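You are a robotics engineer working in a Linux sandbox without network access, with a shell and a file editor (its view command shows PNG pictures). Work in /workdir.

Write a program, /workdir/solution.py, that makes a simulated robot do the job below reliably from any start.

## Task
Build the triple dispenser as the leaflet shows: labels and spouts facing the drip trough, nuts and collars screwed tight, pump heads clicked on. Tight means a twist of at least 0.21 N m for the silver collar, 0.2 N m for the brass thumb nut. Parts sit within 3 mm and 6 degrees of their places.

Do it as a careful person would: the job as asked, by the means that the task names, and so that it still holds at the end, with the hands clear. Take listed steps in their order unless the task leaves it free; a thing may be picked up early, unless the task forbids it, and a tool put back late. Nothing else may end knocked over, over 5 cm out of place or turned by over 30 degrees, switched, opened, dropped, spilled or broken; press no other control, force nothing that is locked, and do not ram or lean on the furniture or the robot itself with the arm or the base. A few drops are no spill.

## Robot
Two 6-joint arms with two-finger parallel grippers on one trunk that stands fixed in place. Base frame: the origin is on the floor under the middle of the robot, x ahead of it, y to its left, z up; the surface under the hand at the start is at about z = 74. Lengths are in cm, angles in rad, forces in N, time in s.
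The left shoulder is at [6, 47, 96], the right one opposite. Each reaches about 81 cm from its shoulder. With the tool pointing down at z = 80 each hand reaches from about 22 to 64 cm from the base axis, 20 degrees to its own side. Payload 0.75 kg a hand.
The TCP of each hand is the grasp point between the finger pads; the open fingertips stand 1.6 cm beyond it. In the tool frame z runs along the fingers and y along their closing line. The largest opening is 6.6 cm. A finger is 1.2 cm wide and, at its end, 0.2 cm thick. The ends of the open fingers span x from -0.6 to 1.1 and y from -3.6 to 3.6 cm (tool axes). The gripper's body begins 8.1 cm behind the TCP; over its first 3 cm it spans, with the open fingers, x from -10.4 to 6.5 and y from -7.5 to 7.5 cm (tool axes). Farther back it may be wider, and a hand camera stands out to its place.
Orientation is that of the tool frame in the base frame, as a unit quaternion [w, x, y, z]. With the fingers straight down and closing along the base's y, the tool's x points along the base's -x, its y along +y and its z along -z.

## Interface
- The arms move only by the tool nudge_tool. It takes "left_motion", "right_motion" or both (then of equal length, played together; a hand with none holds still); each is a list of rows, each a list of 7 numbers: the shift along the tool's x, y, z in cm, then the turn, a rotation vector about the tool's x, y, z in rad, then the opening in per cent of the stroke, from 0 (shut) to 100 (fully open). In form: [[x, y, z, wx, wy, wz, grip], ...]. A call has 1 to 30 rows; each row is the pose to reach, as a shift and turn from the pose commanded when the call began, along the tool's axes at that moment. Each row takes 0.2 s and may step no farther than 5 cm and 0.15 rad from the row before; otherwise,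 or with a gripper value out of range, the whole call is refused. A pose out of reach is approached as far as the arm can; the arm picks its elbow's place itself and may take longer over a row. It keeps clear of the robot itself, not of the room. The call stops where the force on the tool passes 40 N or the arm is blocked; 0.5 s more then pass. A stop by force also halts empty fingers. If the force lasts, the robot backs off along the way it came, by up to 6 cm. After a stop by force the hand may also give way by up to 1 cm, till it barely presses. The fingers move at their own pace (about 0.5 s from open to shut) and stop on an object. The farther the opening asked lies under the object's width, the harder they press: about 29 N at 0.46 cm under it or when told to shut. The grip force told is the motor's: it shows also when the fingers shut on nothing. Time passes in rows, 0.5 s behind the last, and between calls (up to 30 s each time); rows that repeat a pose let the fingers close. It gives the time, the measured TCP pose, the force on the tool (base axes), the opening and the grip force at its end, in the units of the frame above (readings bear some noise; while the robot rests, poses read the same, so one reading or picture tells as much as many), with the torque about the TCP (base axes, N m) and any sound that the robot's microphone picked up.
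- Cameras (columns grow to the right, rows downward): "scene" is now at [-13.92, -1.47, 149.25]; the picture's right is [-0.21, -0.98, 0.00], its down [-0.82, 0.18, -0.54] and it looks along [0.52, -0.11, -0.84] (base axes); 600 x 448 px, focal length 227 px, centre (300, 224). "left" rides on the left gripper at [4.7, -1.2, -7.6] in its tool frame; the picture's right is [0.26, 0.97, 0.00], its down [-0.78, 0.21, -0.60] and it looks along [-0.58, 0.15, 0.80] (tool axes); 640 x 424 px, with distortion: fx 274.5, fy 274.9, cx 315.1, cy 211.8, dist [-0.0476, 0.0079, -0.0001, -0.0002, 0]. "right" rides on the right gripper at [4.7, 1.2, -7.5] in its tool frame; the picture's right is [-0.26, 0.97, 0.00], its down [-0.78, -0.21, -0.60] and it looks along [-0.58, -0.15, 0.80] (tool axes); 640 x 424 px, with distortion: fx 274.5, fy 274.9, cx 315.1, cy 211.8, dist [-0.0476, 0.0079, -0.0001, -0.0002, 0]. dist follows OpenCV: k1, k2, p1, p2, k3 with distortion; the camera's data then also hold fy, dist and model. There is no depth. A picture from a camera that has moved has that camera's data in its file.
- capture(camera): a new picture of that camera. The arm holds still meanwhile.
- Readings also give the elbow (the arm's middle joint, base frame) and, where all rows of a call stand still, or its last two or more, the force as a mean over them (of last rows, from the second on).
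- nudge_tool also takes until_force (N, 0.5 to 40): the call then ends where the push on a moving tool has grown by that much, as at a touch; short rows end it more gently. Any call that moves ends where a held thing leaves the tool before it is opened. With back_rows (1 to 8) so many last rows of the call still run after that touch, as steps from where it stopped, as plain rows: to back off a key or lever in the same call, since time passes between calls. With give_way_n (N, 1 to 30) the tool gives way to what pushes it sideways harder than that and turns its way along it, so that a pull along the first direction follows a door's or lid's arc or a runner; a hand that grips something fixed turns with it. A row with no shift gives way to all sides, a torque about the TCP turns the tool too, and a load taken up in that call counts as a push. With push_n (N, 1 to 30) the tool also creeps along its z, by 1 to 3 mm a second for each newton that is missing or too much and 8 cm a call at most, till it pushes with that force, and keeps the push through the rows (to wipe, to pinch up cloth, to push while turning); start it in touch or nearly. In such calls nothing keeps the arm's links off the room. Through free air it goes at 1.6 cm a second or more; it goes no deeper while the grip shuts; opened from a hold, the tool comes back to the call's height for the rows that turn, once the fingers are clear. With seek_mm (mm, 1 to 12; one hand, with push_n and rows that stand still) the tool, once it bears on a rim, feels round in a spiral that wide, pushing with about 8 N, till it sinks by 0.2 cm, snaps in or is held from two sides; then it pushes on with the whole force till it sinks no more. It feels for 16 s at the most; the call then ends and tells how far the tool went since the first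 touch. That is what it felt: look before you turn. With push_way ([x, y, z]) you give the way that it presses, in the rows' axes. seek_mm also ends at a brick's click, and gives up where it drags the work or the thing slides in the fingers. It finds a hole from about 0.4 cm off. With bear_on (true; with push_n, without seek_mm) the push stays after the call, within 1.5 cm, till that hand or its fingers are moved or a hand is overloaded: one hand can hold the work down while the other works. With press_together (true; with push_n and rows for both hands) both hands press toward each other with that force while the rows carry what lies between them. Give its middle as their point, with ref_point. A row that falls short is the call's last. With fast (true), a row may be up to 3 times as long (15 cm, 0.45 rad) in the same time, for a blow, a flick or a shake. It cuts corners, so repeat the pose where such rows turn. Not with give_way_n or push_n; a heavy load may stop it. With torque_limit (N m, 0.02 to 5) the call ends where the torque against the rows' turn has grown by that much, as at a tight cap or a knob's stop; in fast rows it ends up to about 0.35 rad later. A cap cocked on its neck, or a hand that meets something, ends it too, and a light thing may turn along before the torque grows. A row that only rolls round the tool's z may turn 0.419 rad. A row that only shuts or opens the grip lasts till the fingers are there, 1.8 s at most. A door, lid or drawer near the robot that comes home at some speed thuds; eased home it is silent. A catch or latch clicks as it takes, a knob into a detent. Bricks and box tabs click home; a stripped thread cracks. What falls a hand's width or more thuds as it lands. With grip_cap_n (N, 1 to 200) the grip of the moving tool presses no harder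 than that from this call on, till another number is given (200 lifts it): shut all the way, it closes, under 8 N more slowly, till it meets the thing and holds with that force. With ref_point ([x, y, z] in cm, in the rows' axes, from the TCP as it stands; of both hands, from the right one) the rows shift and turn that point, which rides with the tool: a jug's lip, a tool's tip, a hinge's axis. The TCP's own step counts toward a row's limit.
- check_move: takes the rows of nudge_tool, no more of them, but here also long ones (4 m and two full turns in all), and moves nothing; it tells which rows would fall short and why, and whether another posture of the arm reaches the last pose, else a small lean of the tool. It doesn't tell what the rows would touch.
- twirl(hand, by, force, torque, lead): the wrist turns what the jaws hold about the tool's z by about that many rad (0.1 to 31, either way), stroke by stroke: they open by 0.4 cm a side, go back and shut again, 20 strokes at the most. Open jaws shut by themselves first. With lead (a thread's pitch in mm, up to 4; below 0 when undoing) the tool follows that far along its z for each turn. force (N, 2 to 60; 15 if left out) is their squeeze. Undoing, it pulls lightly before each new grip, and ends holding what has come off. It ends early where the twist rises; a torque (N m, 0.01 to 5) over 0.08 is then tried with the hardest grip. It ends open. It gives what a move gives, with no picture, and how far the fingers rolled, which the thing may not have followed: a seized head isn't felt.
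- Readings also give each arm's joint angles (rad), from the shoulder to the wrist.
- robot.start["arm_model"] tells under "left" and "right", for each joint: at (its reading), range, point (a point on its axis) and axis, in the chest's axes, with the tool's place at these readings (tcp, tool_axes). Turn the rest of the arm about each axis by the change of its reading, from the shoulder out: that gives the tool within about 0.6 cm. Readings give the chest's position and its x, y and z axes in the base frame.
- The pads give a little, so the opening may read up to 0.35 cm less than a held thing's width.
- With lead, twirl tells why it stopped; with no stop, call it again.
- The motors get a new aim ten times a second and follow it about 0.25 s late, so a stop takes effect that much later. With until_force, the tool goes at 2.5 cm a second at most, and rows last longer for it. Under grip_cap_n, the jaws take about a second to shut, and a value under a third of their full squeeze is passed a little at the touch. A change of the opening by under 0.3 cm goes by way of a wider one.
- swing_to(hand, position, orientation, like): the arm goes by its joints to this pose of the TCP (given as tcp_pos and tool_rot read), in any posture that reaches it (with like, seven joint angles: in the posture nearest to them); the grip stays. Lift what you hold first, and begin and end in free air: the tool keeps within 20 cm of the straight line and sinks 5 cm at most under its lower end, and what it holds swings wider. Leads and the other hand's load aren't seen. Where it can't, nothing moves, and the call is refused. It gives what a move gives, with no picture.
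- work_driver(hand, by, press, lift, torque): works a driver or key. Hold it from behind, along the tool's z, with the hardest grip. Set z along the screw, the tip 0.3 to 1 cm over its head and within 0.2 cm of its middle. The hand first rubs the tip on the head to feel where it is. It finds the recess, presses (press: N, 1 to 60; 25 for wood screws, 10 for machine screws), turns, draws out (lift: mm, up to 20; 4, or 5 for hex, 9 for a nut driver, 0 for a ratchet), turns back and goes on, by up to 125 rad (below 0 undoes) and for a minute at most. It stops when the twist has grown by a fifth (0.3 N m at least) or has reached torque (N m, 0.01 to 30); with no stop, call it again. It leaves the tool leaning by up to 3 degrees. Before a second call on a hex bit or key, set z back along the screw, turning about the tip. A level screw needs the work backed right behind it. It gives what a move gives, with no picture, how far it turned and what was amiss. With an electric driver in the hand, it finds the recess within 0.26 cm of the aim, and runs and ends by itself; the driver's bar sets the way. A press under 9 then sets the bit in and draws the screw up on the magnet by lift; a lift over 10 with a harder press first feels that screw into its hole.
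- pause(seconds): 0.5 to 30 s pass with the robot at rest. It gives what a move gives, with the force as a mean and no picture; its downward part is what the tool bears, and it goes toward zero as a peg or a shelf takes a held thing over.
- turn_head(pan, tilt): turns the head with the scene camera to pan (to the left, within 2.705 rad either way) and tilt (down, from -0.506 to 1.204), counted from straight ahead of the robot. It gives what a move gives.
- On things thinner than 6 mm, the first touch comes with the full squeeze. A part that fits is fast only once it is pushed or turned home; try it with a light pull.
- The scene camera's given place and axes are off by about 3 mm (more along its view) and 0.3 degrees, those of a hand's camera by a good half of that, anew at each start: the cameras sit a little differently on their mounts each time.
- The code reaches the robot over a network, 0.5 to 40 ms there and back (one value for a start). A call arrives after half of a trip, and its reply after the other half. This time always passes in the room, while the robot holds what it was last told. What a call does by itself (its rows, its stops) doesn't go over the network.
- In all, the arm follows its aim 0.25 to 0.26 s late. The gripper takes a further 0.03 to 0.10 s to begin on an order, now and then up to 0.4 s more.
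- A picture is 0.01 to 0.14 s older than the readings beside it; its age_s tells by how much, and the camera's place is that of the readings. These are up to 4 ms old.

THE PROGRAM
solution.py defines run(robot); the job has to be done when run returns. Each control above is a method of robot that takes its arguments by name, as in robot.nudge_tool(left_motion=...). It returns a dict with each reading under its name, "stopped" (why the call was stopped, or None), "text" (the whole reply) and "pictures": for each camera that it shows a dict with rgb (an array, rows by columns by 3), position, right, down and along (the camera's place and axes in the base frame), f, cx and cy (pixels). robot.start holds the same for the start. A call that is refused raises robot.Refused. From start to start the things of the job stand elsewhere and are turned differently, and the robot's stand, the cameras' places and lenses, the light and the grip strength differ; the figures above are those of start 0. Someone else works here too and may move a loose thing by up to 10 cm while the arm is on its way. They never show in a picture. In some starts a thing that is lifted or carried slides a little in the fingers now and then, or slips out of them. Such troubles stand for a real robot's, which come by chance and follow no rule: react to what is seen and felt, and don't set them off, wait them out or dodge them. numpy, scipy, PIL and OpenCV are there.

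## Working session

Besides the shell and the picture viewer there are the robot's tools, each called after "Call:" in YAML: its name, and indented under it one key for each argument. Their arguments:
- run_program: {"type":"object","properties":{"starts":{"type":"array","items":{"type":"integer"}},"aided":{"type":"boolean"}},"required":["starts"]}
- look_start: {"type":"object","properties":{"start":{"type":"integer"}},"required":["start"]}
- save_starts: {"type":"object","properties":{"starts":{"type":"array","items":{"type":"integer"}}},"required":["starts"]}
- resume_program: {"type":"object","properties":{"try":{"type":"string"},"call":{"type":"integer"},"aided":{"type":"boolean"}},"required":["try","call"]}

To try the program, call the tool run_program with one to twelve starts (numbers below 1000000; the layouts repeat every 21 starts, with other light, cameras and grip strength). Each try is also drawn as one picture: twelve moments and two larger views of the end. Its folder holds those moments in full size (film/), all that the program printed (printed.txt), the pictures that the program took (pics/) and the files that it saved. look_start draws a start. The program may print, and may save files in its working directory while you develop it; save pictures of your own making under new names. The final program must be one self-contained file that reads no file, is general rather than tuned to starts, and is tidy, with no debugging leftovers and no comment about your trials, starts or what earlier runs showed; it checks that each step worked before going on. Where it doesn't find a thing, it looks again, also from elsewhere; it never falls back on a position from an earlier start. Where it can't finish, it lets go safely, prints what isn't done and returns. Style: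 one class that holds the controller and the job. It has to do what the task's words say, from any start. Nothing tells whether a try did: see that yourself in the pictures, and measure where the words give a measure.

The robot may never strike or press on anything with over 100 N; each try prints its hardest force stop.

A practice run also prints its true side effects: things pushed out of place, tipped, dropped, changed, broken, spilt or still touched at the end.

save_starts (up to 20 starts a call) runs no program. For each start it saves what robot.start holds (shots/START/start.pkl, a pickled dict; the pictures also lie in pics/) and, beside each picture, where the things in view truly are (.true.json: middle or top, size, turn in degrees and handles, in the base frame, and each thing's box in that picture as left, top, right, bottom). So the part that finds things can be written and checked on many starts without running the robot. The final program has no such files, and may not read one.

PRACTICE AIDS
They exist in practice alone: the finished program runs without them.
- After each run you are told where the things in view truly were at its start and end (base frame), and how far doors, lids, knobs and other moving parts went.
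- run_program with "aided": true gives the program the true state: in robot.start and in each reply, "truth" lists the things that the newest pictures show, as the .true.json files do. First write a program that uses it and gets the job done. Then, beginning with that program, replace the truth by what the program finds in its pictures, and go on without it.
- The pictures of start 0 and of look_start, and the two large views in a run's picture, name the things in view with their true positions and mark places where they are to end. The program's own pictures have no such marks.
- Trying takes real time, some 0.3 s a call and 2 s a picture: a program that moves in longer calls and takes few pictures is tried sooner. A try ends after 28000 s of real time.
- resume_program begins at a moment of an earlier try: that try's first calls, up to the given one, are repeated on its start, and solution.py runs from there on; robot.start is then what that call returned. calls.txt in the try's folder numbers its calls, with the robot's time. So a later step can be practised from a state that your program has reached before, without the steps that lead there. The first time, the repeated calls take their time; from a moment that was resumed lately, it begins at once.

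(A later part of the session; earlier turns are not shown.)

```bash
cd /workdir; cat src/l_job.py src/j_see.py
```

```text
    # -------------------------------------------------------------- the job

    def persist(self, action, *args):
        """Tries an action anew after each trouble."""
        for left in range(9, -1, -1):
            try:
                self.mend()
                return action(*args)
            except Trouble as trouble:
                self.recover(trouble)
                if not left:
                    raise

    def mend(self):
        """Finds lost parts again, frees the hands and stands up parts that have fallen over."""
        world = self.world
        for _ in range(7):
            while self.lost:
                self.seek(self.lost[0])
            for part in world.parts:
                if part.parent in HANDS and part.name != "pump":
                    self.put_down(part)
            fallen = [part for part in world.parts if part.parent is None and part.kind.fall_of(world.place(part))]
            if not fallen:
                return
            self.right(fallen[0])
        raise Trouble(f"the {fallen[0].name} does not stay upright")

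    def recover(self, trouble):
        """Tells of a trouble and takes the hands away from what they were at."""
        print(f"Trouble: {trouble}.")
        for hand in HANDS:
            if self.world.load(hand) is None and self.grip[hand] == 0:
                self.set_grip(hand, self.world.readings[hand].width + 1.0)
            if hand != self.watching and self.world.tool(hand)[2, 3] < TABLE + 22:
                self.rise(hand, HOVER)

    def rack_home(self):
        """Where the rack has to stand for the arms to reach all its seats from straight above."""
        yaw = np.copysign(np.pi / 2, yaw_of(self.world.place(self.rack)))
        for x in np.arange(35, 41, 0.5):
            home = standing(x, np.sqrt(55.3 ** 2 - (x - 6) ** 2) - 54, yaw) @ pose((0, -ROW, 0))
            if self.world.from_edge(apply(home, self.rack.shape.skin)[:, :2]).min() > 2.5:
                break
        return home

    def in_the_way(self, thing, lane, margin):
        """The things on the table that a thing would come near on a lane."""
        world = self.world
        room = Room(world, None, world.parts, [(thing.shape, T) for T in lane[1:]])
        return [part for part in world.parts if part is not thing and part.parent is None
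                and room.distance(apply(world.place(part), part.shape.skin), table=False).min() < margin]

    def shove(self, thing, home, margin=1.5):
        """Clears a lane and slides a big thing along it."""
        drags = 0
        for _ in range(14):
            T = self.world.place(thing)
            way = gap(T, home)
            if norm(way[:2]) < 1.3 + 0.4 * drags and abs(way[5]) < 0.12 + 0.03 * drags:
                return
            lane = [stepped(T, way * share) for share in np.linspace(0, 1, 7)]
            blocking = [part for part in self.in_the_way(thing, lane, margin) if part.name not in FURNITURE + ("bar",)]
            if blocking:
                part = max(blocking, key=lambda part: part.shape.box[1][2])
                self.put_by(part, ["right"] if part.name in ("collar", "head") else HANDS, [(thing.shape, at) for at in lane])
            else:
                self.drag(thing, lane)
                drags += 1
        raise Trouble(f"the {thing.name} does not get to its place")

    def uncover(self, part):
        """Slides the pumps' stand aside if it keeps the hands from a part, and draws a far bar nearer on its rest."""
        world = self.world
        stand, rest = world.named("stand")[0], world.named("rest")[0]
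        if norm(gap(stand.local, world.place(part))[:2]) < 22:
            for radius, bearable in ((3.6, 6), (8.5, 19)):
                self.ease(part, stand, [shifted(self.stand_at, radius * way[:3, 0]) for way in spins(pose(), 12)], bearable)
        if part.name == "bar" and norm(gap(world.place(rest), world.place(part))[:2]) < 1.5:
            self.ease(part, part, [shifted(world.place(part) @ pose((by, 0, 0)), (-1.5, 0, 0)) for by in (-4, 4)], 5)

    def ease(self, part, thing, poses, bearable):
        """If a part is hard to pick up, slides a thing to the pose that helps most."""
        def effort(T):
            local, thing.local = thing.local, T
            cost = best_hold(holds_of(part.kind), [self.source(part)])[0]
            thing.local = local
            return min(cost, 20)

        if effort(thing.local) > bearable:
            options = [(effort(thing.local) - 1.5, None)]
            for T in poses:
                blocking = [near for near in self.in_the_way(thing, [T, T], 0.6) if near.name != "rest" or thing is not part]
                if not any(near is part or near.name in FURNITURE for near in blocking):
                    options.append((effort(T) + len(blocking), T))
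            T = min(options, key=lambda option: option[0])[1]
            if T is not None:
                self.shove(thing, T, 0.6)

    def drag(self, thing, lane):
        """Slides a thing along a lane, as far as one hand can."""
        world, source = self.world, self.source(thing)
        for count in (7, 4, 2):
            hold = best_hold(holds_of(thing.kind, SLIDING), [source] + [Station(world, thing, [T], picking=True) for T in lane[1:count]])[1]
            if hold is not None:
                break
        else:
            raise Trouble(f"the {thing.name} is out of reach")
        self.grasp(thing, hold, source, False)
        hand, tools = hold.hand, [shifted(T, 0.2 * UP) @ inv(thing.local) for T in lane[1:count]]
        self.follow(hand, tools, 0.5, False, until_force=30)
        for _ in range(2):
            miss = gap(world.tool(hand), tools[-1]) * (1, 1, 0, 0, 0, 1)
            if norm(miss[:2]) > 0.7 or abs(miss[5]) > 0.06:
                beyond = miss * min(0.7, 1.2 / norm(miss[:2]))
                self.follow(hand, [stepped(tools[-1], beyond)], 0.4, False, until_force=30)
        now = world.place(thing)
        self.release(thing, standing(*now[:2, 3], yaw_of(now), lane[0][2, 3]))
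        self.rise(hand)
        self.grip[hand] = 100.0
        self.rise(hand, 7.0)
        world.loosen(thing, (0.5, 0.5, 0, 0, 0, 0.1))
        self.check(hand, thing)

    def fit(self, part, seat):
        part.seat = seat
        if part.parent is not seat.parent or not seat.filled:
            if part.parent not in HANDS:
                self.fetch(part, seat)
            self.insert(part, seat)
        if seat.thread:
            self.screw(part, seat)
        part.fitted = True

    def fill(self, name, seats):
        """Fits the parts of a name into the seats, pairing them from right to left."""
        world = self.world
        parts = sorted(world.named(name), key=lambda part: world.place(part)[1, 3])
        for part, seat in zip(parts, sorted(seats, key=lambda seat: self.seat_of(seat)[1, 3])):
            self.persist(self.fit, part, seat)

    def find_parts(self):
        """Looks over the table, and again from elsewhere while parts are missing."""
        views = self.survey()
        for shift in (-5, 5, None):
            with self.world.looking_back():
                missing, doubtful = self.take_stock(views)
            if not missing:
                return
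            if shift is not None:
                views = views[:1] + [view for hand in HANDS for view in self.sweep(hand, self.world.parts, shift)]
                views += [view for part, T in doubtful for view in self.views_of(part, T, [14 + 1.5 * part.kind.size] * 2)]
        raise Trouble("not found: " + ", ".join(missing))

    def assemble(self):
        world, rack = self.world, self.rack
        bottles = [world.named(name)[0] for name in BOTTLES]
        self.stand_at = world.place(world.named("stand")[0])
        self.persist(self.shove, rack, self.rack_home())
        self.fill("trough", [Seat(rack, (0, GUTTER, POCKET), [PLATE - POCKET])])
        self.fill("grid", [Seat(world.named("trough")[0], (0, 0, 0.28), [2.27])])
        pockets = [Seat(rack, (k * PITCH, ROW, POCKET), [PLATE - POCKET]) for k in (-1, 0, 1)]
        for name, seat in sorted(zip(BOTTLES, pockets), key=lambda pair: self.seat_of(pair[1])[1, 3]):
            self.fill(name, [seat])
        self.fill("sleeve", [Seat(rack, (x, ROW, PLATE), [ROD_TOP - PLATE]) for x in (-ROD, ROD)])
        self.fill("bar", [Seat(rack, (0, ROW, DECK - BAR), [POCKET + BOTTLE - DECK + BAR, ROD_TOP - DECK + BAR])])
        self.fill("nut", [Seat(rack, (x, ROW, DECK), [ROD_TOP - DECK], 0.78, 0.125) for x in (-ROD, ROD)])
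        self.fill("pump", [Seat(bottle, (0, 0, BOTTLE - FLANGE), [FLANGE, 2.55]) for bottle in bottles])
        self.fill("collar", [Seat(bottle, (0, 0, 11.2), [4.75, 3.1, 1.55], 0.85, 0.4) for bottle in bottles])
        self.fill("head", [Seat(bottle, (0, 0, 14.95), [1.0], clicks=True) for bottle in bottles])
        self.persist(self.return_stand)

    def return_stand(self):
        """Slides the pumps' stand back if it has been moved far."""
        for stand in self.world.named("stand"):
            if self.stand_at is not None and norm(gap(self.stand_at, self.world.place(stand))[:2]) > 4.2:
                self.shove(stand, self.stand_at, 0.6)

    def put_down(self, part):
        """Puts a load where it is safe: a pump back into its stand, anything else on a free spot nearby."""
        world, stand = self.world, self.world.named("stand")[0]
        if part.name == "pump":
            taken = [pump.local[0, 3] for pump in world.family(stand)[1:]]
            x = max(HOLES, key=lambda x: min((abs(x - at) for at in taken), default=0))
            self.insert(part, Seat(stand, (x, 0, STAND - FLANGE), [FLANGE]))
        else:
            self.set_down(part, roomy_spots(world, part))

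    def empty(self, hand):
        """Puts a hand's load down, at the worst straight under the hand."""
        part = self.world.load(hand)
        if part is not None:
            with suppress(Trouble):
                self.put_down(part)
        if self.world.load(hand) is not None:
            now = self.world.tool(hand)
            self.sink(hand, [shifted(now, UP * (TABLE - self.world.place(part)[2, 3] - 0.5))], 0.4)
            self.release(part, self.world.place(part))
            self.rise(hand)

    def work(self):
        """Does the job, clears the hands and tells what is not done."""
        try:
            self.find_parts()
            self.assemble()
        except (Trouble, self.robot.Refused) as trouble:
            print(f"Giving up: {trouble}.")
        for action, *args in ((self.empty, "left"), (self.empty, "right"), (self.return_stand,), (self.park, "left"), (self.park, "right")):
            with suppress(Trouble, self.robot.Refused):
                action(*args)
        left = {name: count - sum(part.fitted for part in self.world.named(name)) for name, count in NEEDED.items()}
        undone = [f"{count} x {name}" for name, count in left.items() if count]
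        print("Not fitted: " + ", ".join(undone) if undone else "The dispenser is built.")

    # -------------------------------------------------------------- looking

    @staticmethod
    def eyeing(hand, spot, distance, pitch, yaw):
        """The tool pose from which a hand's camera has a spot in the free part of its picture, and the camera's place."""
        eye = np.array([4.72, -1.24 * side_of(hand), -7.58])
        rot = pitched(0, 0, 0, pitch, yaw)[:3, :3]
        T = pose(spot - rot @ (eye + distance * np.array([-0.28, 0.08 * side_of(hand), 0.957])), rot)
        return T, apply(T, eye)

    def free_hands(self):
        return [hand for hand in HANDS if self.world.load(hand) is None]

    def viewpoint(self, spot, distance, normals=(UP,), part=None):
        """A hand and a tool pose whose camera has a free view of a spot, from the side of one of the normals."""
        options = []
        for hand in self.free_hands():
            for yaw in np.radians(np.arange(-180, 180, 20)):
                for pitch in np.radians(np.arange(-20, 41, 15)):
                    T, eye = self.eyeing(hand, spot, distance, pitch, yaw)
                    facing = max(normal @ (eye - spot) / distance for normal in normals)
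                    if facing > 0.3:
                        cost = 4 * (1 - facing) + strain(hand, T, 59.5)
                        options.append((cost, (cost, hand, T, eye)))

        def cost_of(option):
            cost, hand, T, eye = option
            line = spot + np.outer(np.linspace(0.12, 1, 25), eye - spot)
            hidden = Room(self.world, hand, [part]).distance(line, table=False).min() < 0.8
            return cost + 3 * hidden if np.min(Room(self.world, hand).clearance([T], OPEN)) > 2.5 else np.inf

        chosen = cheapest(options, cost_of)[1]
        return None if chosen is None else chosen[1:3]

    def watch(self, hand, spot, busy):
        """Sets a hand's camera on a spot from the side, clear of the other hand at its pose busy."""
        room, self.watching = Room(self.world, hand, extra=[(SWEPT, busy)]), None
        options = [(0.12 * (distance - 30) + 3 * abs(pitch - 0.8) + 1.5 * abs(yaw - 1.05),
                    self.eyeing(hand, spot, distance, pitch, -side_of(hand) * yaw)[0])
                   for distance in (30, 34, 38, 43) for pitch in (0.8, 0.6, 0.4) for yaw in (1.05, 1.3, 0.8, 1.9)]
        now = self.world.tool(hand)
        options += [(cost - 0.8, now) for cost, T in options if norm(gap(now, T) * (1, 1, 1, 25, 25, 25)) < 7.5]
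        for _, T in sorted(options, key=lambda option: option[0]):
            if (T is now or strain(hand, T, 59.5) < 1.5) and np.min(room.clearance([T], OPEN)) > 2.9:
                if T is not now:
                    if self.route(hand, T)[0] > 0:
                        continue
                    self.grip[hand] = 100.0
                    self.travel(hand, T)
                self.watching = hand
                return

    def look_from(self, hand, T):
        self.grip[hand] = 100.0
        self.travel(hand, T)
        return self.capture(hand)

    def survey(self):
        """Finds the table and the rack, learns the errors of both arms, and gives views of the whole table."""
        world = self.world
        for hand in HANDS:
            self.anchor(hand)
            self.follow(hand, [parked(hand)], 3.6)
            world.learn_mount(self.robot.capture(camera=hand)["pictures"][hand], hand)
        self.take(self.robot.turn_head(pan=0.0, tilt=0.9))
        scene = self.capture("scene")
        world.table = table_outline(scene)
        for name, area in (("rack", WHOLE_TABLE), ("leaflet", (60, 92, -35, 35))):
            found = Search(world, [scene], area).find(KINDS[name])
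            if not found:
                raise Trouble(f"the {name} is not to be seen")
            world.add(KINDS[name], found[0][1])
        rack, views = world.parts[0], [scene]
        self.rack = rack
        world.observe(scene, world.parts)
        for hand in HANDS:
            side = side_of(hand)
            view = self.look_from(hand, pitched(world.place(rack)[0, 3] - 9, 15 * side, 103, 0.0, -0.26 * side))
            world.observe(view, [rack], world.register(view, [rack], 0.13))
            views += [view] + self.sweep(hand, world.parts)
        return views

    def sweep(self, hand, parts, shift=0.0):
        """Views from all over one hand's half of the table."""
        views, side = [], side_of(hand)
        for x, y, pitch in SWEEP:
            views.append(self.look_from(hand, pitched(x, (y + shift) * side, 103, pitch, -0.26 * side)))
            self.world.observe(views[-1], parts, self.world.register(views[-1], parts))
        return views

    def take_stock(self, views):
        """Adds the missing things that the views show; gives the names of those not found, and doubtful finds."""
        world, doubtful = self.world, []
        for stock in STOCK:
            for view in views:
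                world.aim(view)
            search = Search(world, views)
            for name in stock:
                missing = stock[name] - len(world.named(name))
                rest = pose(1.4 * UP * (name == "bar"))
                for score, T in search.find(KINDS[name], missing, [rest])[:missing] if missing else ():
                    if score < 1:
                        doubtful += [(Part(KINDS[name], None), T)] * bool(score > 0.3)
                        continue
                    new = [world.add(KINDS[name], T)]
                    if name == "stand":
                        new += [world.add(KINDS["pump"], T @ pose((x, 0, STAND - FLANGE)), new[0], SEATED) for x in HOLES]
                    if name == "bar":
                        new.append(world.add(KINDS["rest"], T @ inv(rest)))
                    for part in new:
                        search.leave_out(part.shape, world.place(part))
            for view in views:
                world.observe(view, world.parts, world.register(view, world.parts) if stock is STOCK[0] else ())
        for view in views:
            world.aim(view)
            world.read_labels(view)
        return [name for stock in STOCK for name in stock if len(world.named(name)) < stock[name]], doubtful

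    def jolt(self, part, share=1.0):
        """Allows for a load's slide and swing between the pads, and for its spin where they hold it by something round."""
        T = self.world.place(part) @ pose(part.grip.spot)
        self.world.loosen(part, share * np.array([0.08, 0.01, 0.14, 0.004, 0.04, 0.004]), pose(T[:3, 3], self.world.tool(part.parent)[:3, :3]))
        self.world.loosen(part, (0, 0, 0, 0, 0, share * 0.08 * (len(part.grip.ways) > 2)), T)

    def look(self, hand, part=None):
        """Fits what a hand's camera shows, loads included; tells whether a part is where it is thought to be."""
        world = self.world
        view = self.view = self.capture(hand)
        held = [thing for thing in world.parts if thing.parent in HANDS]
        family = [] if part is None else world.family(part)
        standing_parts = [thing for thing in world.parts if thing not in held + self.lost]
        hints = dict(world.register(view, standing_parts, 0.025))
        there = True
        if part is not None:
            T = hints.get(part, world.place(part))
            seems = T @ inv(world.place(part))
            edges = [outline(view, kin.shape, seems @ world.place(kin), world.blockers(view, kin)) for kin in family]
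            score, at = slide(view, part.kind, T, 1.0, 0.12, [np.concatenate(column) for column in zip(*edges)])
            there = score > 0.35
            for kin in family:
                hints[kin] = at @ inv(world.place(part)) @ world.place(kin)
        for thing in held:
            self.jolt(thing, 0.08)
            score, seems = world.probe(view, thing)
            if thing.parent == hand and score < 0.65:
                better, at = world.probe_widely(view, thing)
                if better > max(score + 0.1, 0.3):
                    thing.local = inv(world.tool(hand)) @ at
                    self.jolt(thing, 0.7)
                    score, seems = world.probe(view, thing)
            if score > 0.3:
                hints[thing] = seems
        parts = [thing for thing in standing_parts + held if there or thing not in family]
        found = world.observe(view, parts, [hint for hint in hints.items() if hint[0] in parts])
        if part is None:
            return True
        faint = part.kind.paint == "white" or part.kind.fall_of(world.place(part))
        return there and max(found.get(kin, (0,))[0] for kin in family) > (0.2 if faint else 0.3)

    def check(self, hand, part):
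        """Makes sure with a hand's camera that a part is where it is thought to be."""
        if not self.look(hand, part):
            self.lose(part)
            raise Trouble(f"the {part.name} is not where it should be")

    def views_of(self, part, T, distances):
        """Views of a lost part at T, from above and then from the side, or into an end if it lies."""
        world, views, spot = self.world, [], apply(T, part.shape.middle)
        others = [thing for thing in world.parts if thing not in world.family(part)]
        ways = [T[:3, 2], -T[:3, 2]] if abs(T[2, 2]) < 0.9 else [np.array([0, -np.sign(spot[1]), 0])]
        for distance, normals in zip(distances, ([UP], [0.85 * UP + 0.53 * way for way in ways])):
            where = self.viewpoint(spot, distance, normals, part)
            if where is not None:
                views.append(self.look_from(*where))
                world.observe(views[-1], others, world.register(views[-1], others, 0.025))
        return views

    def sightings(self, part, views, floor, spot=None, reach=0.0):
        """Likely (score, pose) of a lost part on a floor, around a spot or anywhere, best first."""
        area = WHOLE_TABLE if spot is None else (spot[0] - reach, spot[0] + reach, spot[1] - reach, spot[1] + reach)
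        rests = [pose()] + [pose(1.4 * UP)] * (part.name == "bar") + [fall.rest for fall in part.kind.falls if part.dropped]
        return Search(self.world, views, area, self.world.family(part), floor).find(part.kind, 1, rests)

    def seek(self, part):
        """Finds a lost part again: where it should be, then nearby, then all over the table, then on the rack."""
        world, spot = self.world, self.world.place(part)[:3, 3]
        others, size = [thing for thing in world.parts if thing not in world.family(part)], part.kind.size
        views = self.views_of(part, world.place(part), (34, 28))
        score, T = Search(world, views, without=world.family(part)).confirm(part.kind, world.place(part), 0.12)
        if score > 0.55 and (part.parent is not None or not part.dropped):
            return self.regain(part, T, part.parent, views)
        best = 0.0, None, None
        places = [(None, TABLE, spot)]
        places += [(hand, TABLE, None) for hand in sorted(self.free_hands(), key=lambda hand: -side_of(hand) * spot[1])]
        places += [(None, TABLE + level, world.place(self.rack)[:3, 3]) for level in (DECK, PLATE) if part.name not in FURNITURE]
        for hand, floor, around in places:
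            if hand is not None:
                views += self.sweep(hand, others)
            for score, T in self.sightings(part, views, floor, around, 14 + size)[:2]:
                closer = self.views_of(part, T, [14 + 1.5 * size] * 2) if score > 0.25 and (score < 1 or part.dropped) else []
                if closer:
                    score, T = (self.sightings(part, closer, floor, apply(T, part.shape.middle), 5 + size) + [(0, T)])[0]
                if score > 1:
                    return self.regain(part, T, None, views + closer)
                if closer and score > max(best[0], 0.7 if T[2, 2] > 0.9 else 0.5):
                    best = score, T, views + closer
        if best[0]:
            return self.regain(part, best[1], None, best[2])
        part.dropped = bool(part.kind.falls)
        raise Trouble(f"the {part.name} is not to be found")

    def regain(self, part, T, parent, views):
        world = self.world
        world.put(part, T, parent, FALLEN if part.kind.fall_of(T) else STANDING)
        self.lost.remove(part)
        part.dropped = False
        with world.looking_back():
            world.observe(views[-1], [thing for thing in world.parts if thing not in self.lost])
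        if parent is None:
            part.faces[:] = 0
            for view in views:
                world.read_labels(view)

    def label_known(self, bottle):
        """Looks at a bottle's sides till the label's is known, and makes that side its front."""
        world = self.world
        for looks in range(3):
            first, second = np.sort(bottle.faces)[:1:-1]
            if (first > 0.4 and first > second + 0.4) or (first > -0.2 and second < -0.3):
                side = int(bottle.faces.argmax())
                bottle.local, bottle.faces = spins(bottle.local, 4)[side], np.array([3.0, -1, -1, -1])
                return True
            T = world.place(bottle)
            normals = [-side[:3, 1] for side, seen in zip(spins(T, 4), bottle.faces) if seen > min(-0.3, second - 0.01)]
            where = self.viewpoint(apply(T, (0, 0, 4.5)), 22 + 4 * looks, normals, bottle)
            if where is None or looks == 2:
                return False
            self.grip[where[0]] = 100.0
            self.travel(*where)
            self.check(where[0], bottle)
            world.read_labels(self.view)
```

```bash
cd /workdir; cat src/g_find.py src/h_plan.py
```

```text
# ------------------------------------------------------------------ finding things

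CELL = 0.35
SURE = {"conditioner": 0.08, "head": 0.26, "nut": 0.25, "trough": 0.25, "bar": 0.27, "grid": 0.2, "collar": 0.19}
WHOLE_TABLE = (16, 84, -66, 66)


def table_outline(view):
    """The corners of the table top, from a view of all of it."""
    image = (painted("table", view.tint) > 0.5).astype(np.uint8) * view.free
    count, labels = cv2.connectedComponents(cv2.morphologyEx(image, cv2.MORPH_OPEN, np.ones((3, 3))))
    top = labels == 1 + np.bincount(labels.ravel(), minlength=count + 1)[1:].argmax()
    spots, boxes = view.on_level(np.argwhere(top)[::3, ::-1], TABLE)[:, :2], []
    for yaw in np.radians(np.arange(-15, 15.1, 0.5)):
        rot = turn((0, 0, yaw))[:2, :2]
        (x0, y0), (x1, y1) = np.percentile(spots @ rot, (1, 99), axis=0) + [[-0.9], [0.9]]
        boxes.append(((x1 - x0) * (y1 - y0), np.array([(x0, y0), (x1, y0), (x1, y1), (x0, y1)]) @ rot.T))
    return min(boxes, key=lambda box: box[0])[1]


def stencil(kind, rest, levels):
    """The cuts through a resting shape at some levels, less a band around them, on the search grid."""
    half = int((np.linalg.norm(apply(rest, kind.shape.corners)[..., :2], axis=-1).max() + 1.5) / CELL)
    x, y = np.meshgrid(*[np.arange(-half, half + 1) * CELL] * 2, indexing="ij")
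    cuts = [kind.shape.distance(apply(inv(rest), np.c_[x.ravel(), y.ravel(), np.full(x.size, level)])) for level in levels]
    inside = np.min(cuts, 0).reshape(x.shape) < 0.03
    away = ndimage.distance_transform_edt(~inside) * CELL
    band = (away > 0.4) & (away < 1.3)
    return (inside / max(inside.sum(), 1) - band / band.sum()).astype(np.float32)


class Search:
    """Looks for kinds of things in several views at once, leaving out what is known.

    They are sought on the table, or on a higher floor where known things would bear them.
    """

    def __init__(self, world, views, area=WHOLE_TABLE, without=(), floor=TABLE):
        self.views, self.floor = views, floor
        self.x, self.y = np.meshgrid(np.arange(area[0], area[1], CELL), np.arange(area[2], area[3], CELL), indexing="ij")
        self.roofs = [np.zeros(view.free.shape, np.float32) for view in views]
        self.known, self.room, self.borne = [], np.full(self.x.shape, 2.0), np.full(self.x.shape, floor == TABLE)
        self.inside = world.from_edge(np.stack([self.x, self.y], -1))
        self.reached = np.hypot(self.x - SHOULDER["left"][0], np.abs(self.y) - SHOULDER["left"][1]) < 77
        for part in world.parts:
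            if part not in without:
                self.leave_out(part.shape, world.place(part))

    def leave_out(self, shape, T):
        self.known.append((shape, T))
        near = np.hypot(self.x - T[0, 3], self.y - T[1, 3]) < norm(np.abs(shape.box).max(0)) + 2
        under, over = (shape.distance(apply(inv(T), np.c_[self.x[near], self.y[near], np.full(near.sum(), self.floor + up)]))
                       for up in (-0.2, 0.15 if self.floor == TABLE else 1.6))
        self.borne[near] |= under < 0.1
        self.room[near] = np.minimum(self.room[near], over)
        for view, roof in zip(self.views, self.roofs):
            own = np.zeros_like(roof)
            for corners in sorted(apply(T, shape.corners), key=lambda c: c[:, 2].max()):
                view.cover(own, corners, float(corners[:, 2].max()), 1)
            np.maximum(roof, own, out=roof)

    def paint_map(self, paint, level):
        """How much of a paint the views show at each cell of a level over the floor."""
        size = self.x.shape[::-1]
        few = [cv2.resize(axis, (size[0] // 8 + 2, size[1] // 8 + 2), interpolation=cv2.INTER_LINEAR) for axis in (self.x, self.y)]
        cells = np.c_[few[0].ravel(), few[1].ravel(), np.full(few[0].size, self.floor + level)]
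        total, weight = np.zeros(self.x.shape, np.float32), np.float32(0.05)
        for view, roof in zip(self.views, self.roofs):
            local = apply(inv(view.T), cells)
            sharp = np.minimum(view.focal[0] / np.maximum(local[:, 2], 1) / 8, 1.5) * (local[:, 2] > 2)
            pixels, sharp = (cv2.resize(values.astype(np.float32).reshape(few[0].shape + (-1,)), size)
                             for values in (view.pixels(local), sharp))
            clear = sharp * view.sample(view.free, pixels) * (view.sample(roof, pixels) < self.floor + level - 0.6)
            total, weight = total + clear * painted(paint, view.sample(view.tint, pixels)), weight + clear
        return (total / weight).astype(np.float32)

    def candidates(self, kind, rest, count):
        """The likeliest poses by colour alone, and the step between the turns that were tried."""
        if rest[2, 2] > 0.9:
            levels = rest[2, 3] + kind.levels
            stencils = [stencil(kind, rest, [level]) for level in levels]
        else:
            levels, stencils = apply(rest, kind.shape.middle)[2:], [stencil(kind, rest, np.arange(0.1, 5, 0.2))]
        room = self.room if rest[2, 2] < 0.9 or rest[2, 3] == 0 else 2.0
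        from_edge, from_shadows = (0.5, 1.0) if rest[2, 2] > 0.9 else (2.5, 1.5)
        vacant = (self.inside > from_edge) & (room > from_shadows * (kind.name == "head"))
        maps = [self.paint_map(kind.paint, level) * vacant for level in levels]
        first, last = kind.turns if abs(rest[2, 2]) > 0.9 else (0, 2 * np.pi)
        step = np.clip(3.5 / (len(stencils[0]) * CELL), 0.1, 0.26)
        best, yaws = np.full(self.x.shape, -1, np.float32), np.zeros(self.x.shape)
        for yaw in np.arange(first, last + 0.01, step):
            score = 0
            for image, cut in zip(maps, stencils):
                spin = cv2.getRotationMatrix2D((len(cut) // 2,) * 2, np.degrees(yaw), 1)
                score = score + cv2.filter2D(image, -1, cv2.warpAffine(cut, spin, cut.shape), borderType=cv2.BORDER_CONSTANT)
            yaws[score > best] = yaw
            best = np.maximum(best, score)
        best = best / len(levels) * (self.inside > 0) * (room > 0.7) * self.borne * (self.reached | (not kind.grips))
        peaks = np.argwhere((best == ndimage.maximum_filter(best, 9)) & (best > 0.08))
        peaks = sorted(map(tuple, peaks), key=lambda p: -best[p])[:count]
        return [(best[p], standing(self.x[p], self.y[p], yaws[p], self.floor) @ rest) for p in peaks], step

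    def confirm(self, kind, T, twist):
        """The edge contrast that the best views show for a thing near T, and where they show it."""
        seen = [outline(view, kind.shape, T)[3].sum() * view.focal[0] / norm(T[:3, 3] - view.T[:3, 3]) for view in self.views]
        scores, steps, weights = [], [], []
        for k in np.argsort(seen)[::-1][:4]:
            view = self.views[k]
            if seen[k] > 0.2 * max(seen):
                edges = outline(view, kind.shape, T, self.known)
                score, at = slide(view, kind, T, 1.0, twist, edges)
                scores.append(score)
                steps.append(gap(T, at))
                weights.append(edges[3].sum() * view.focal[0] / norm(T[:3, 3] - view.T[:3, 3]) + 1e-6)
        if not scores:
            return 0.0, T
        return np.average(scores, weights=weights), stepped(T, np.average(steps, 0, weights * (np.array(scores) + 0.01) ** 4))

    def likelier(self, kind, one, another):
        """Whether the edges that only one pose would show are clearer than those that only another would."""
        total = 0.0
        for view in self.views:
            poses = [slide(view, kind, T, 0.5, 0.05, outline(view, kind.shape, T, self.known))[1] for T in (one, another)]
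            edges = [outline(view, kind.shape, T, self.known) for T in poses]
            for sign, (_, pixels, normals, _), rival in zip((1, -1), edges, edges[::-1]):
                only = cdist(pixels, rival[1]).min(1, initial=99) > 0.2 * view.focal[0] / norm(one[:3, 3] - view.T[:3, 3])
                if only.any():
                    offsets, clear = view.nearest_edges(pixels[only], normals[only], 1.5)
                    total += sign * (clear * (np.abs(offsets) < 1.3) - 0.45).sum()
        return total > 0

    def find(self, kind, count=1, rests=(np.eye(4),)):
        """Likely (score, pose) of a kind in any of the rests, best first; a score over 1 is that of a thing that is there."""
        scored, chosen, middle = [], [], kind.shape.middle
        for rest in rests:
            candidates, step = self.candidates(kind, rest, count + 3)
            for colour, T in candidates:
                if colour >= 0.35 * candidates[min(count, len(candidates)) - 1][0]:
                    doubts = kind.doubts if abs(rest[2, 2]) > 0.9 else (0, 180)
                    ways = [stepped(T, np.r_[0, 0, 0, 0, 0, np.radians(yaw)], apply(T, middle)) for yaw in doubts]
                    edge, T = max((self.confirm(kind, way, step) for way in ways), key=lambda c: c[0])
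                    scored.append((np.sqrt(colour) * edge ** 2 / SURE.get(kind.name, 0.17), T))
        for score, T in sorted(scored, key=lambda c: -c[0]):
            rival = next((entry for entry in chosen if norm((apply(T, middle) - apply(entry[1], middle))[:2]) < 2), None)
            if rival is None:
                chosen.append([score, T])
            elif score > 0.6 * rival[0] and T[2, :3] @ rival[1][2, :3] < 0.95 and self.likelier(kind, T, rival[1]):
                rival[1] = T
        return chosen


# ------------------------------------------------------------------ planning

REACH, HOVER = 60.1, 3.5
BODY = (Shape().filler(-30, 19.3, -60, 60, 60, 83.6)
        .round(6, 47, 11.5, 80, 89).round(6, 47, 7, 89, 102).round(6, -47, 11.5, 80, 89).round(6, -47, 7, 89, 102))


@lru_cache(64)
def gripper_balls(width):
    """The gripper as balls (x, y, z, radius) in the tool's frame."""
    finger = [(1.8, y, -4.5, 1.1) for y in (1.3, 2.1)]
    for d in (0.14, 0.7, 1.4, 2.2, 3.1, 4.2, 5.5, 7.0):
        r = 0.12 + 0.163 * d
        finger += [(x, 0.098 * d + r, TIP - d, r) for x in np.linspace(r - 0.17 - 0.357 * d, 0.8 + 0.205 * d - r, 3)]
    finger = np.array(finger) + (0, width / 2, 0, 0)
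    rail = [(x, y, -8.8, 1.5) for x in (-0.8, 0.8) for y in np.linspace(-6.4, 6.4, 7)]
    camera = [(5.3, y, z, 1.35) for y in (-2.3, 0, 2.3) for z in (-8.4, -11)]
    housing = [(x, y, -10.9, 1.6) for x in (-9.4, -6.5, -3.5) for y in (-1.2, 1.2)] + [(-8.5, 0, -12.5, 2.6)]
    wrist = [(0, 0, z, 4) for z in (-13, -17, -21)]
    return np.vstack([finger, finger * (1, -1, 1, 1), rail, camera, housing, wrist])


class Room:
    """What stands in the way of one arm."""

    def __init__(self, world, hand, without=(), extra=()):
        self.hand = hand
        self.things = [(part.shape, inv(world.place(part))) for part in world.parts
                       if part not in without and part.parent not in HANDS]
        self.things += [(shape, inv(T)) for shape, T in extra] + [(BODY, np.eye(4))] * (hand is not None and BODY not in without)

    def distance(self, points, radii=0.0, table=True, enough=3.0):
        """How far the balls are from the nearest thing, up to enough."""
        radii = np.broadcast_to(radii, len(points))
        out = np.minimum(points[:, 2] - radii - TABLE if table else np.full(len(points), enough), enough)
        for shape, back in self.things:
            local = apply(back, points)
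            near = np.flatnonzero(np.maximum(shape.box[0] - local, local - shape.box[1]).max(1) < radii + enough)
            if len(near):
                out[near] = np.minimum(out[near], shape.distance(local[near]) - radii[near])
        return out

    def clearance(self, tools, width, load=None, table=True):
        """For each tool pose the room around the fingertips or the load, and around the rest of the arm."""
        balls = gripper_balls(width)
        if load is not None:
            balls = np.vstack([balls, np.c_[load, np.zeros(len(load))]])
        is_tip = np.r_[(balls[:, 2] > -1.0) | (balls[:, 3] == 0), [False] * 4]
        points = []
        for T in tools:
            q = joints_for(self.hand, T)
            fore = turn((0, 0, q[0])) @ turn((0, q[1] + q[2], 0))[:, 2]
            points += [apply(T, balls[:, :3]), wrist_of(T) - np.outer((5, 10, 15, 20), fore)]
        radii = np.tile(np.r_[balls[:, 3], [4] * 4], len(tools))
        room = self.distance(np.vstack(points), radii, table).reshape(len(tools), -1)
        return room[:, is_tip].min(1), room[:, ~is_tip].min(1)


def strain(hand, T, limit=REACH):
    """How awkward a tool pose is for the arm; infinite where it is not reached."""
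    q = posture(hand, T)
    span = norm(wrist_of(T) - SHOULDER[hand])
    if q is None or span > limit:
        return np.inf
    return 0.12 * max(span - 57.5, 0) ** 2 + 2 * max(0.6 - q[4], 0) + 0.5 * max(abs(q[5]) - 2.2, 0) + 0.1 * np.abs(q[[3, 5]]).sum()


def routes(hand, start, goal):
    """Ways from one tool pose to another, the lowest first: up, across and down."""
    relative = Rotation.from_matrix(goal[:3, :3] @ start[:3, :3].T).as_quat()
    twist = wrap(2 * np.arctan2(relative[2], relative[3]))
    rest = turn_of(turn((0, 0, -twist)) @ goal[:3, :3] @ start[:3, :3].T)
    begin, end = wrist_of(start), wrist_of(goal)

    def raised(wrist, level):
        out = np.r_[wrist[:2], max(wrist[2], level)] - SHOULDER[hand]
        out[:2] *= min(1, np.sqrt(max(norm(wrist - SHOULDER[hand]), 59.7) ** 2 - out[2] ** 2) / norm(out[:2]))
        return out + SHOULDER[hand]

    for level in (0, *np.arange(min(begin[2], end[2]) + 3, 138, 3.0)):
        for spin in (twist, twist - np.sign(twist + 1e-9) * 2 * np.pi):
            keys = np.array([begin, raised(begin, level), raised(end, level), end])
            lengths = np.linalg.norm(np.diff(keys, axis=0), axis=1) + 1e-6
            lengths[1] = max(lengths[1], 25 * (abs(spin) + norm(rest)))
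            marks = np.r_[0, np.cumsum(lengths)]
            tools, last = [], None
            for at in np.linspace(0, marks[-1], 2 + int(marks[-1] / 1.6)):
                share = np.clip((at - marks[1]) / lengths[1], 0, 1)
                rot = turn((0, 0, share * spin)) @ turn(share * rest) @ start[:3, :3]
                T = pose(np.array([np.interp(at, marks, keys[:, k]) for k in range(3)]) + HAND * rot[:, 2], rot)
                q = joints_for(hand, T)
                if q is None or q[4] < 0.12 or abs(q[5]) > 3.02 or (last is not None and np.abs(q - last).max() > 0.6):
                    break
                tools.append(T)
                last = q
            else:
                yield tools
                break


def pitch_cost(pitch):
    return (pitch / 25) ** 2 + abs(pitch) / 40


def reach_cost(hand, points):
    """For each point the least cost of pitching the tool so that it gets there."""
    pitch = np.arange(0, 57, 7)[:, None]
    off = points - SHOULDER[hand]
    span = np.hypot(np.hypot(*off[:, :2].T) - HAND * np.sin(np.radians(pitch)), off[:, 2] + HAND * np.cos(np.radians(pitch)))
    return np.where(span > REACH, np.inf, pitch_cost(pitch) + 0.12 * np.maximum(span - 57.5, 0) ** 2).min(0)


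class Hold:
    """One hand's grasp of a part: the grip, and the tool's pose in the part's frame, as it lies and once lifted."""

    def __init__(self, hand, grip, tool, lifted, pitch=0, lean=0):
        self.hand, self.grip, self.tool, self.lifted, self.pitch = hand, grip, tool, lifted, abs(pitch)
        self.cost = grip.cost + pitch_cost(pitch) + 20 * abs(lean)


@cache
def holds_of(kind, firm=CARRYING, fall=None):
    return [Hold(hand, grip, grip.tool(way, np.radians(pitch), lean), grip.tool(way, np.radians(pitch)), pitch, lean)
            for grip in (fall or kind).grips if grip.firm >= firm
            for way in grip.ways for lean in grip.leans for hand in HANDS for pitch in range(-grip.steepest, grip.steepest + 1, 7)]


class Seat:
    """A part's place on another part.

    catches are the heights over it at which the part may catch on its way down. A part with a thread
    of some pitch comes to rest at the height where that begins.
    """

    def __init__(self, parent, spot, catches, thread=0.0, pitch=0.0, clicks=False):
        self.parent, self.spot, self.local, self.catches = parent, spot, pose(spot), catches
        self.thread, self.pitch, self.clicks = thread, pitch, clicks
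        self.filled, self.failures = False, 0


class Station:
    """Where a part is picked up or set down: poses of which any will do, and the straight rise over them."""

    def __init__(self, world, part, poses, rise=HOVER, picking=False):
        self.world, self.part, self.poses, self.rise, self.picking = world, part, np.array(poses), rise, picking
        self.rooms = {hand: Room(world, hand, world.family(part)) for hand in HANDS}
        self.known = {}

    def tool(self, hold):
        return hold.tool if self.picking else hold.lifted

    def bounds(self, hold):
        """For each pose a lower bound of the hold's cost, from the reach alone."""
        wrists = self.poses[:, :3, :3] @ wrist_of(self.tool(hold)) + self.poses[:, :3, 3] - SHOULDER[hold.hand]
        span = np.maximum(np.linalg.norm(wrists, axis=1), np.linalg.norm(wrists + self.rise * UP, axis=1))
        level = self.poses[:, 2, :3] @ self.tool(hold)[:3, 2] > -0.53
        return np.where((span > REACH) | level, np.inf, 0.12 * np.maximum(span - 57.5, 0) ** 2)

    def best(self, hold):
        """The hold's least cost here, and the pose that has it."""
        if hold not in self.known:
            tools = self.poses @ self.tool(hold)
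            strains = [strain(hold.hand, T) if bound < np.inf else bound for T, bound in zip(tools, self.bounds(hold))]
            self.known[hold] = cheapest(zip(strains, self.poses), lambda T: self.cost(hold, T))
        return self.known[hold]

    def cost(self, hold, T):
        tools = [shifted(T @ self.tool(hold), UP * up) for up in np.linspace(0, self.rise, 3)]
        cost = max(strain(hold.hand, tool) for tool in tools)
        if cost == np.inf or abs(joints_for(hold.hand, tools[0])[5] - joints_for(hold.hand, tools[2])[5]) > 1:
            return np.inf
        opening = hold.grip.opening if self.picking else hold.grip.loose
        balls = gripper_balls(opening)
        low = apply(tools[0], balls[:, :3])[:, 2] - balls[:, 3] - TABLE
        is_body = balls[:, 2] < -1.0
        own = self.part.shape.distance(apply(hold.tool, balls[is_body, :3])) - balls[is_body, 3]
        if low[is_body].min() < 0.3 or own.min() < (-0.05 if self.picking else -0.2):
            return np.inf
        tips, body = (room.min() for room in self.rooms[hold.hand].clearance(tools, opening, table=False))
        if tips < -0.02 or body < 0.3:
            return np.inf
        high = wrist_of(tools[0]) + UP * max(TABLE + 16 - T[2, 3], 0) * (not self.picking)
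        cost += 0.8 * max(norm(high - SHOULDER[hold.hand]) - 60, 0) + 30 * max(-0.05 - own.min(), 0)
        cost += 0.5 * max(1.5 - min(body, low[is_body].min()), 0) ** 2 + 2 * max(0.25 - tips, 0)
        return cost + (self.risk(hold.hand, tools[0]) if self.picking else 0)

    def risk(self, hand, tool):
        """The cost of picking at a tool pose that has failed more than once, or that the arm's error puts out of reach."""
        misses = sum(by == hand and norm(gap(T, tool) * (1, 1, 1, 10, 10, 10)) < 2.5 for by, T in self.part.misses)
        return 3 * max(misses - 1, 0) + 8 * (strain(hand, self.world.as_read(hand, tool), 60.33) == np.inf)


def cheapest(options, cost):
    """The least cost and its option; options are (lower bound of the cost, option)."""
    best, chosen = np.inf, None
    for bound, option in sorted(options, key=lambda o: o[0]):
        if bound >= best - 0.05:
            break
        value = cost(option)
        if value < best:
            best, chosen = value, option
    return best, chosen


def best_hold(holds, stations, limit=np.inf):
    """The least cost of a hold that serves at all the stations, and that hold."""
    def cost(hold):
        total = hold.cost
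        for station in stations:
            total += station.best(hold)[0] if total < np.inf else 0
        return total

    bounds = [hold.cost + sum(station.bounds(hold).min() for station in stations) for hold in holds]
    return cheapest([option for option in zip(bounds, holds) if option[0] < limit], cost)


def free_spots(world, part, keep_out=()):
    """Poses on the table at which a part could be put by, and how much room each leaves around it."""
    x, y = np.meshgrid(np.arange(10.0, 85), np.arange(-75.0, 76), indexing="ij")
    room = Room(world, None, world.family(part), keep_out)
    free = room.distance(np.c_[x.ravel(), y.ravel(), np.full(x.size, TABLE + 1)], table=False, enough=9).reshape(x.shape)
    free = np.minimum(free, world.from_edge(np.stack([x, y], -1)) - 0.9)
    spots = np.mgrid[25:65:2.5, -58:59:2.5].reshape(2, -1).T
    corners = part.shape.corners.reshape(-1, 3)
    if part.kind.alike == 2:
        yaws, margin = np.arange(8) * np.pi / 8, corners[:, 1].max()
        spine = np.outer(np.linspace(-1, 1, 13), (corners[:, 0].max() - margin / 2, 0, 0))
    else:
        yaws, margin, spine = [0.0], np.hypot(*corners[:, :2].T).max(), np.zeros((1, 3))
    out = []
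    for yaw in yaws:
        cells = spots[:, None] + apply(standing(0, 0, yaw), spine)[:, :2] - (x[0, 0], y[0, 0])
        around = ndimage.map_coordinates(free, cells.transpose(2, 0, 1), order=1).min(1) - margin
        out += [(standing(*spot, yaw), left) for spot, left in zip(spots, around) if left > 1.5]
    return out


def roomy_spots(world, part):
    """Poses, at all turns, on a few free spots with much room that lie near a part and are easily reached."""
    def cost(entry):
        T, left = entry
        return 0.05 * norm(gap(world.place(part), T)[:2]) + 0.12 * abs(T[0, 3] - 45) + 0.04 * abs(abs(T[1, 3]) - 28) - min(left, 6)

    chosen = []
    for T, _ in sorted(free_spots(world, part), key=cost):
        if len(chosen) < 8 and all(norm(gap(T, other) * (1, 1, 0, 0, 0, 8)) > 6 for other in chosen):
            chosen.append(T)
    return [T for spot in chosen for T in spins(spot, 2 if part.kind.alike == 2 else 12)]
```

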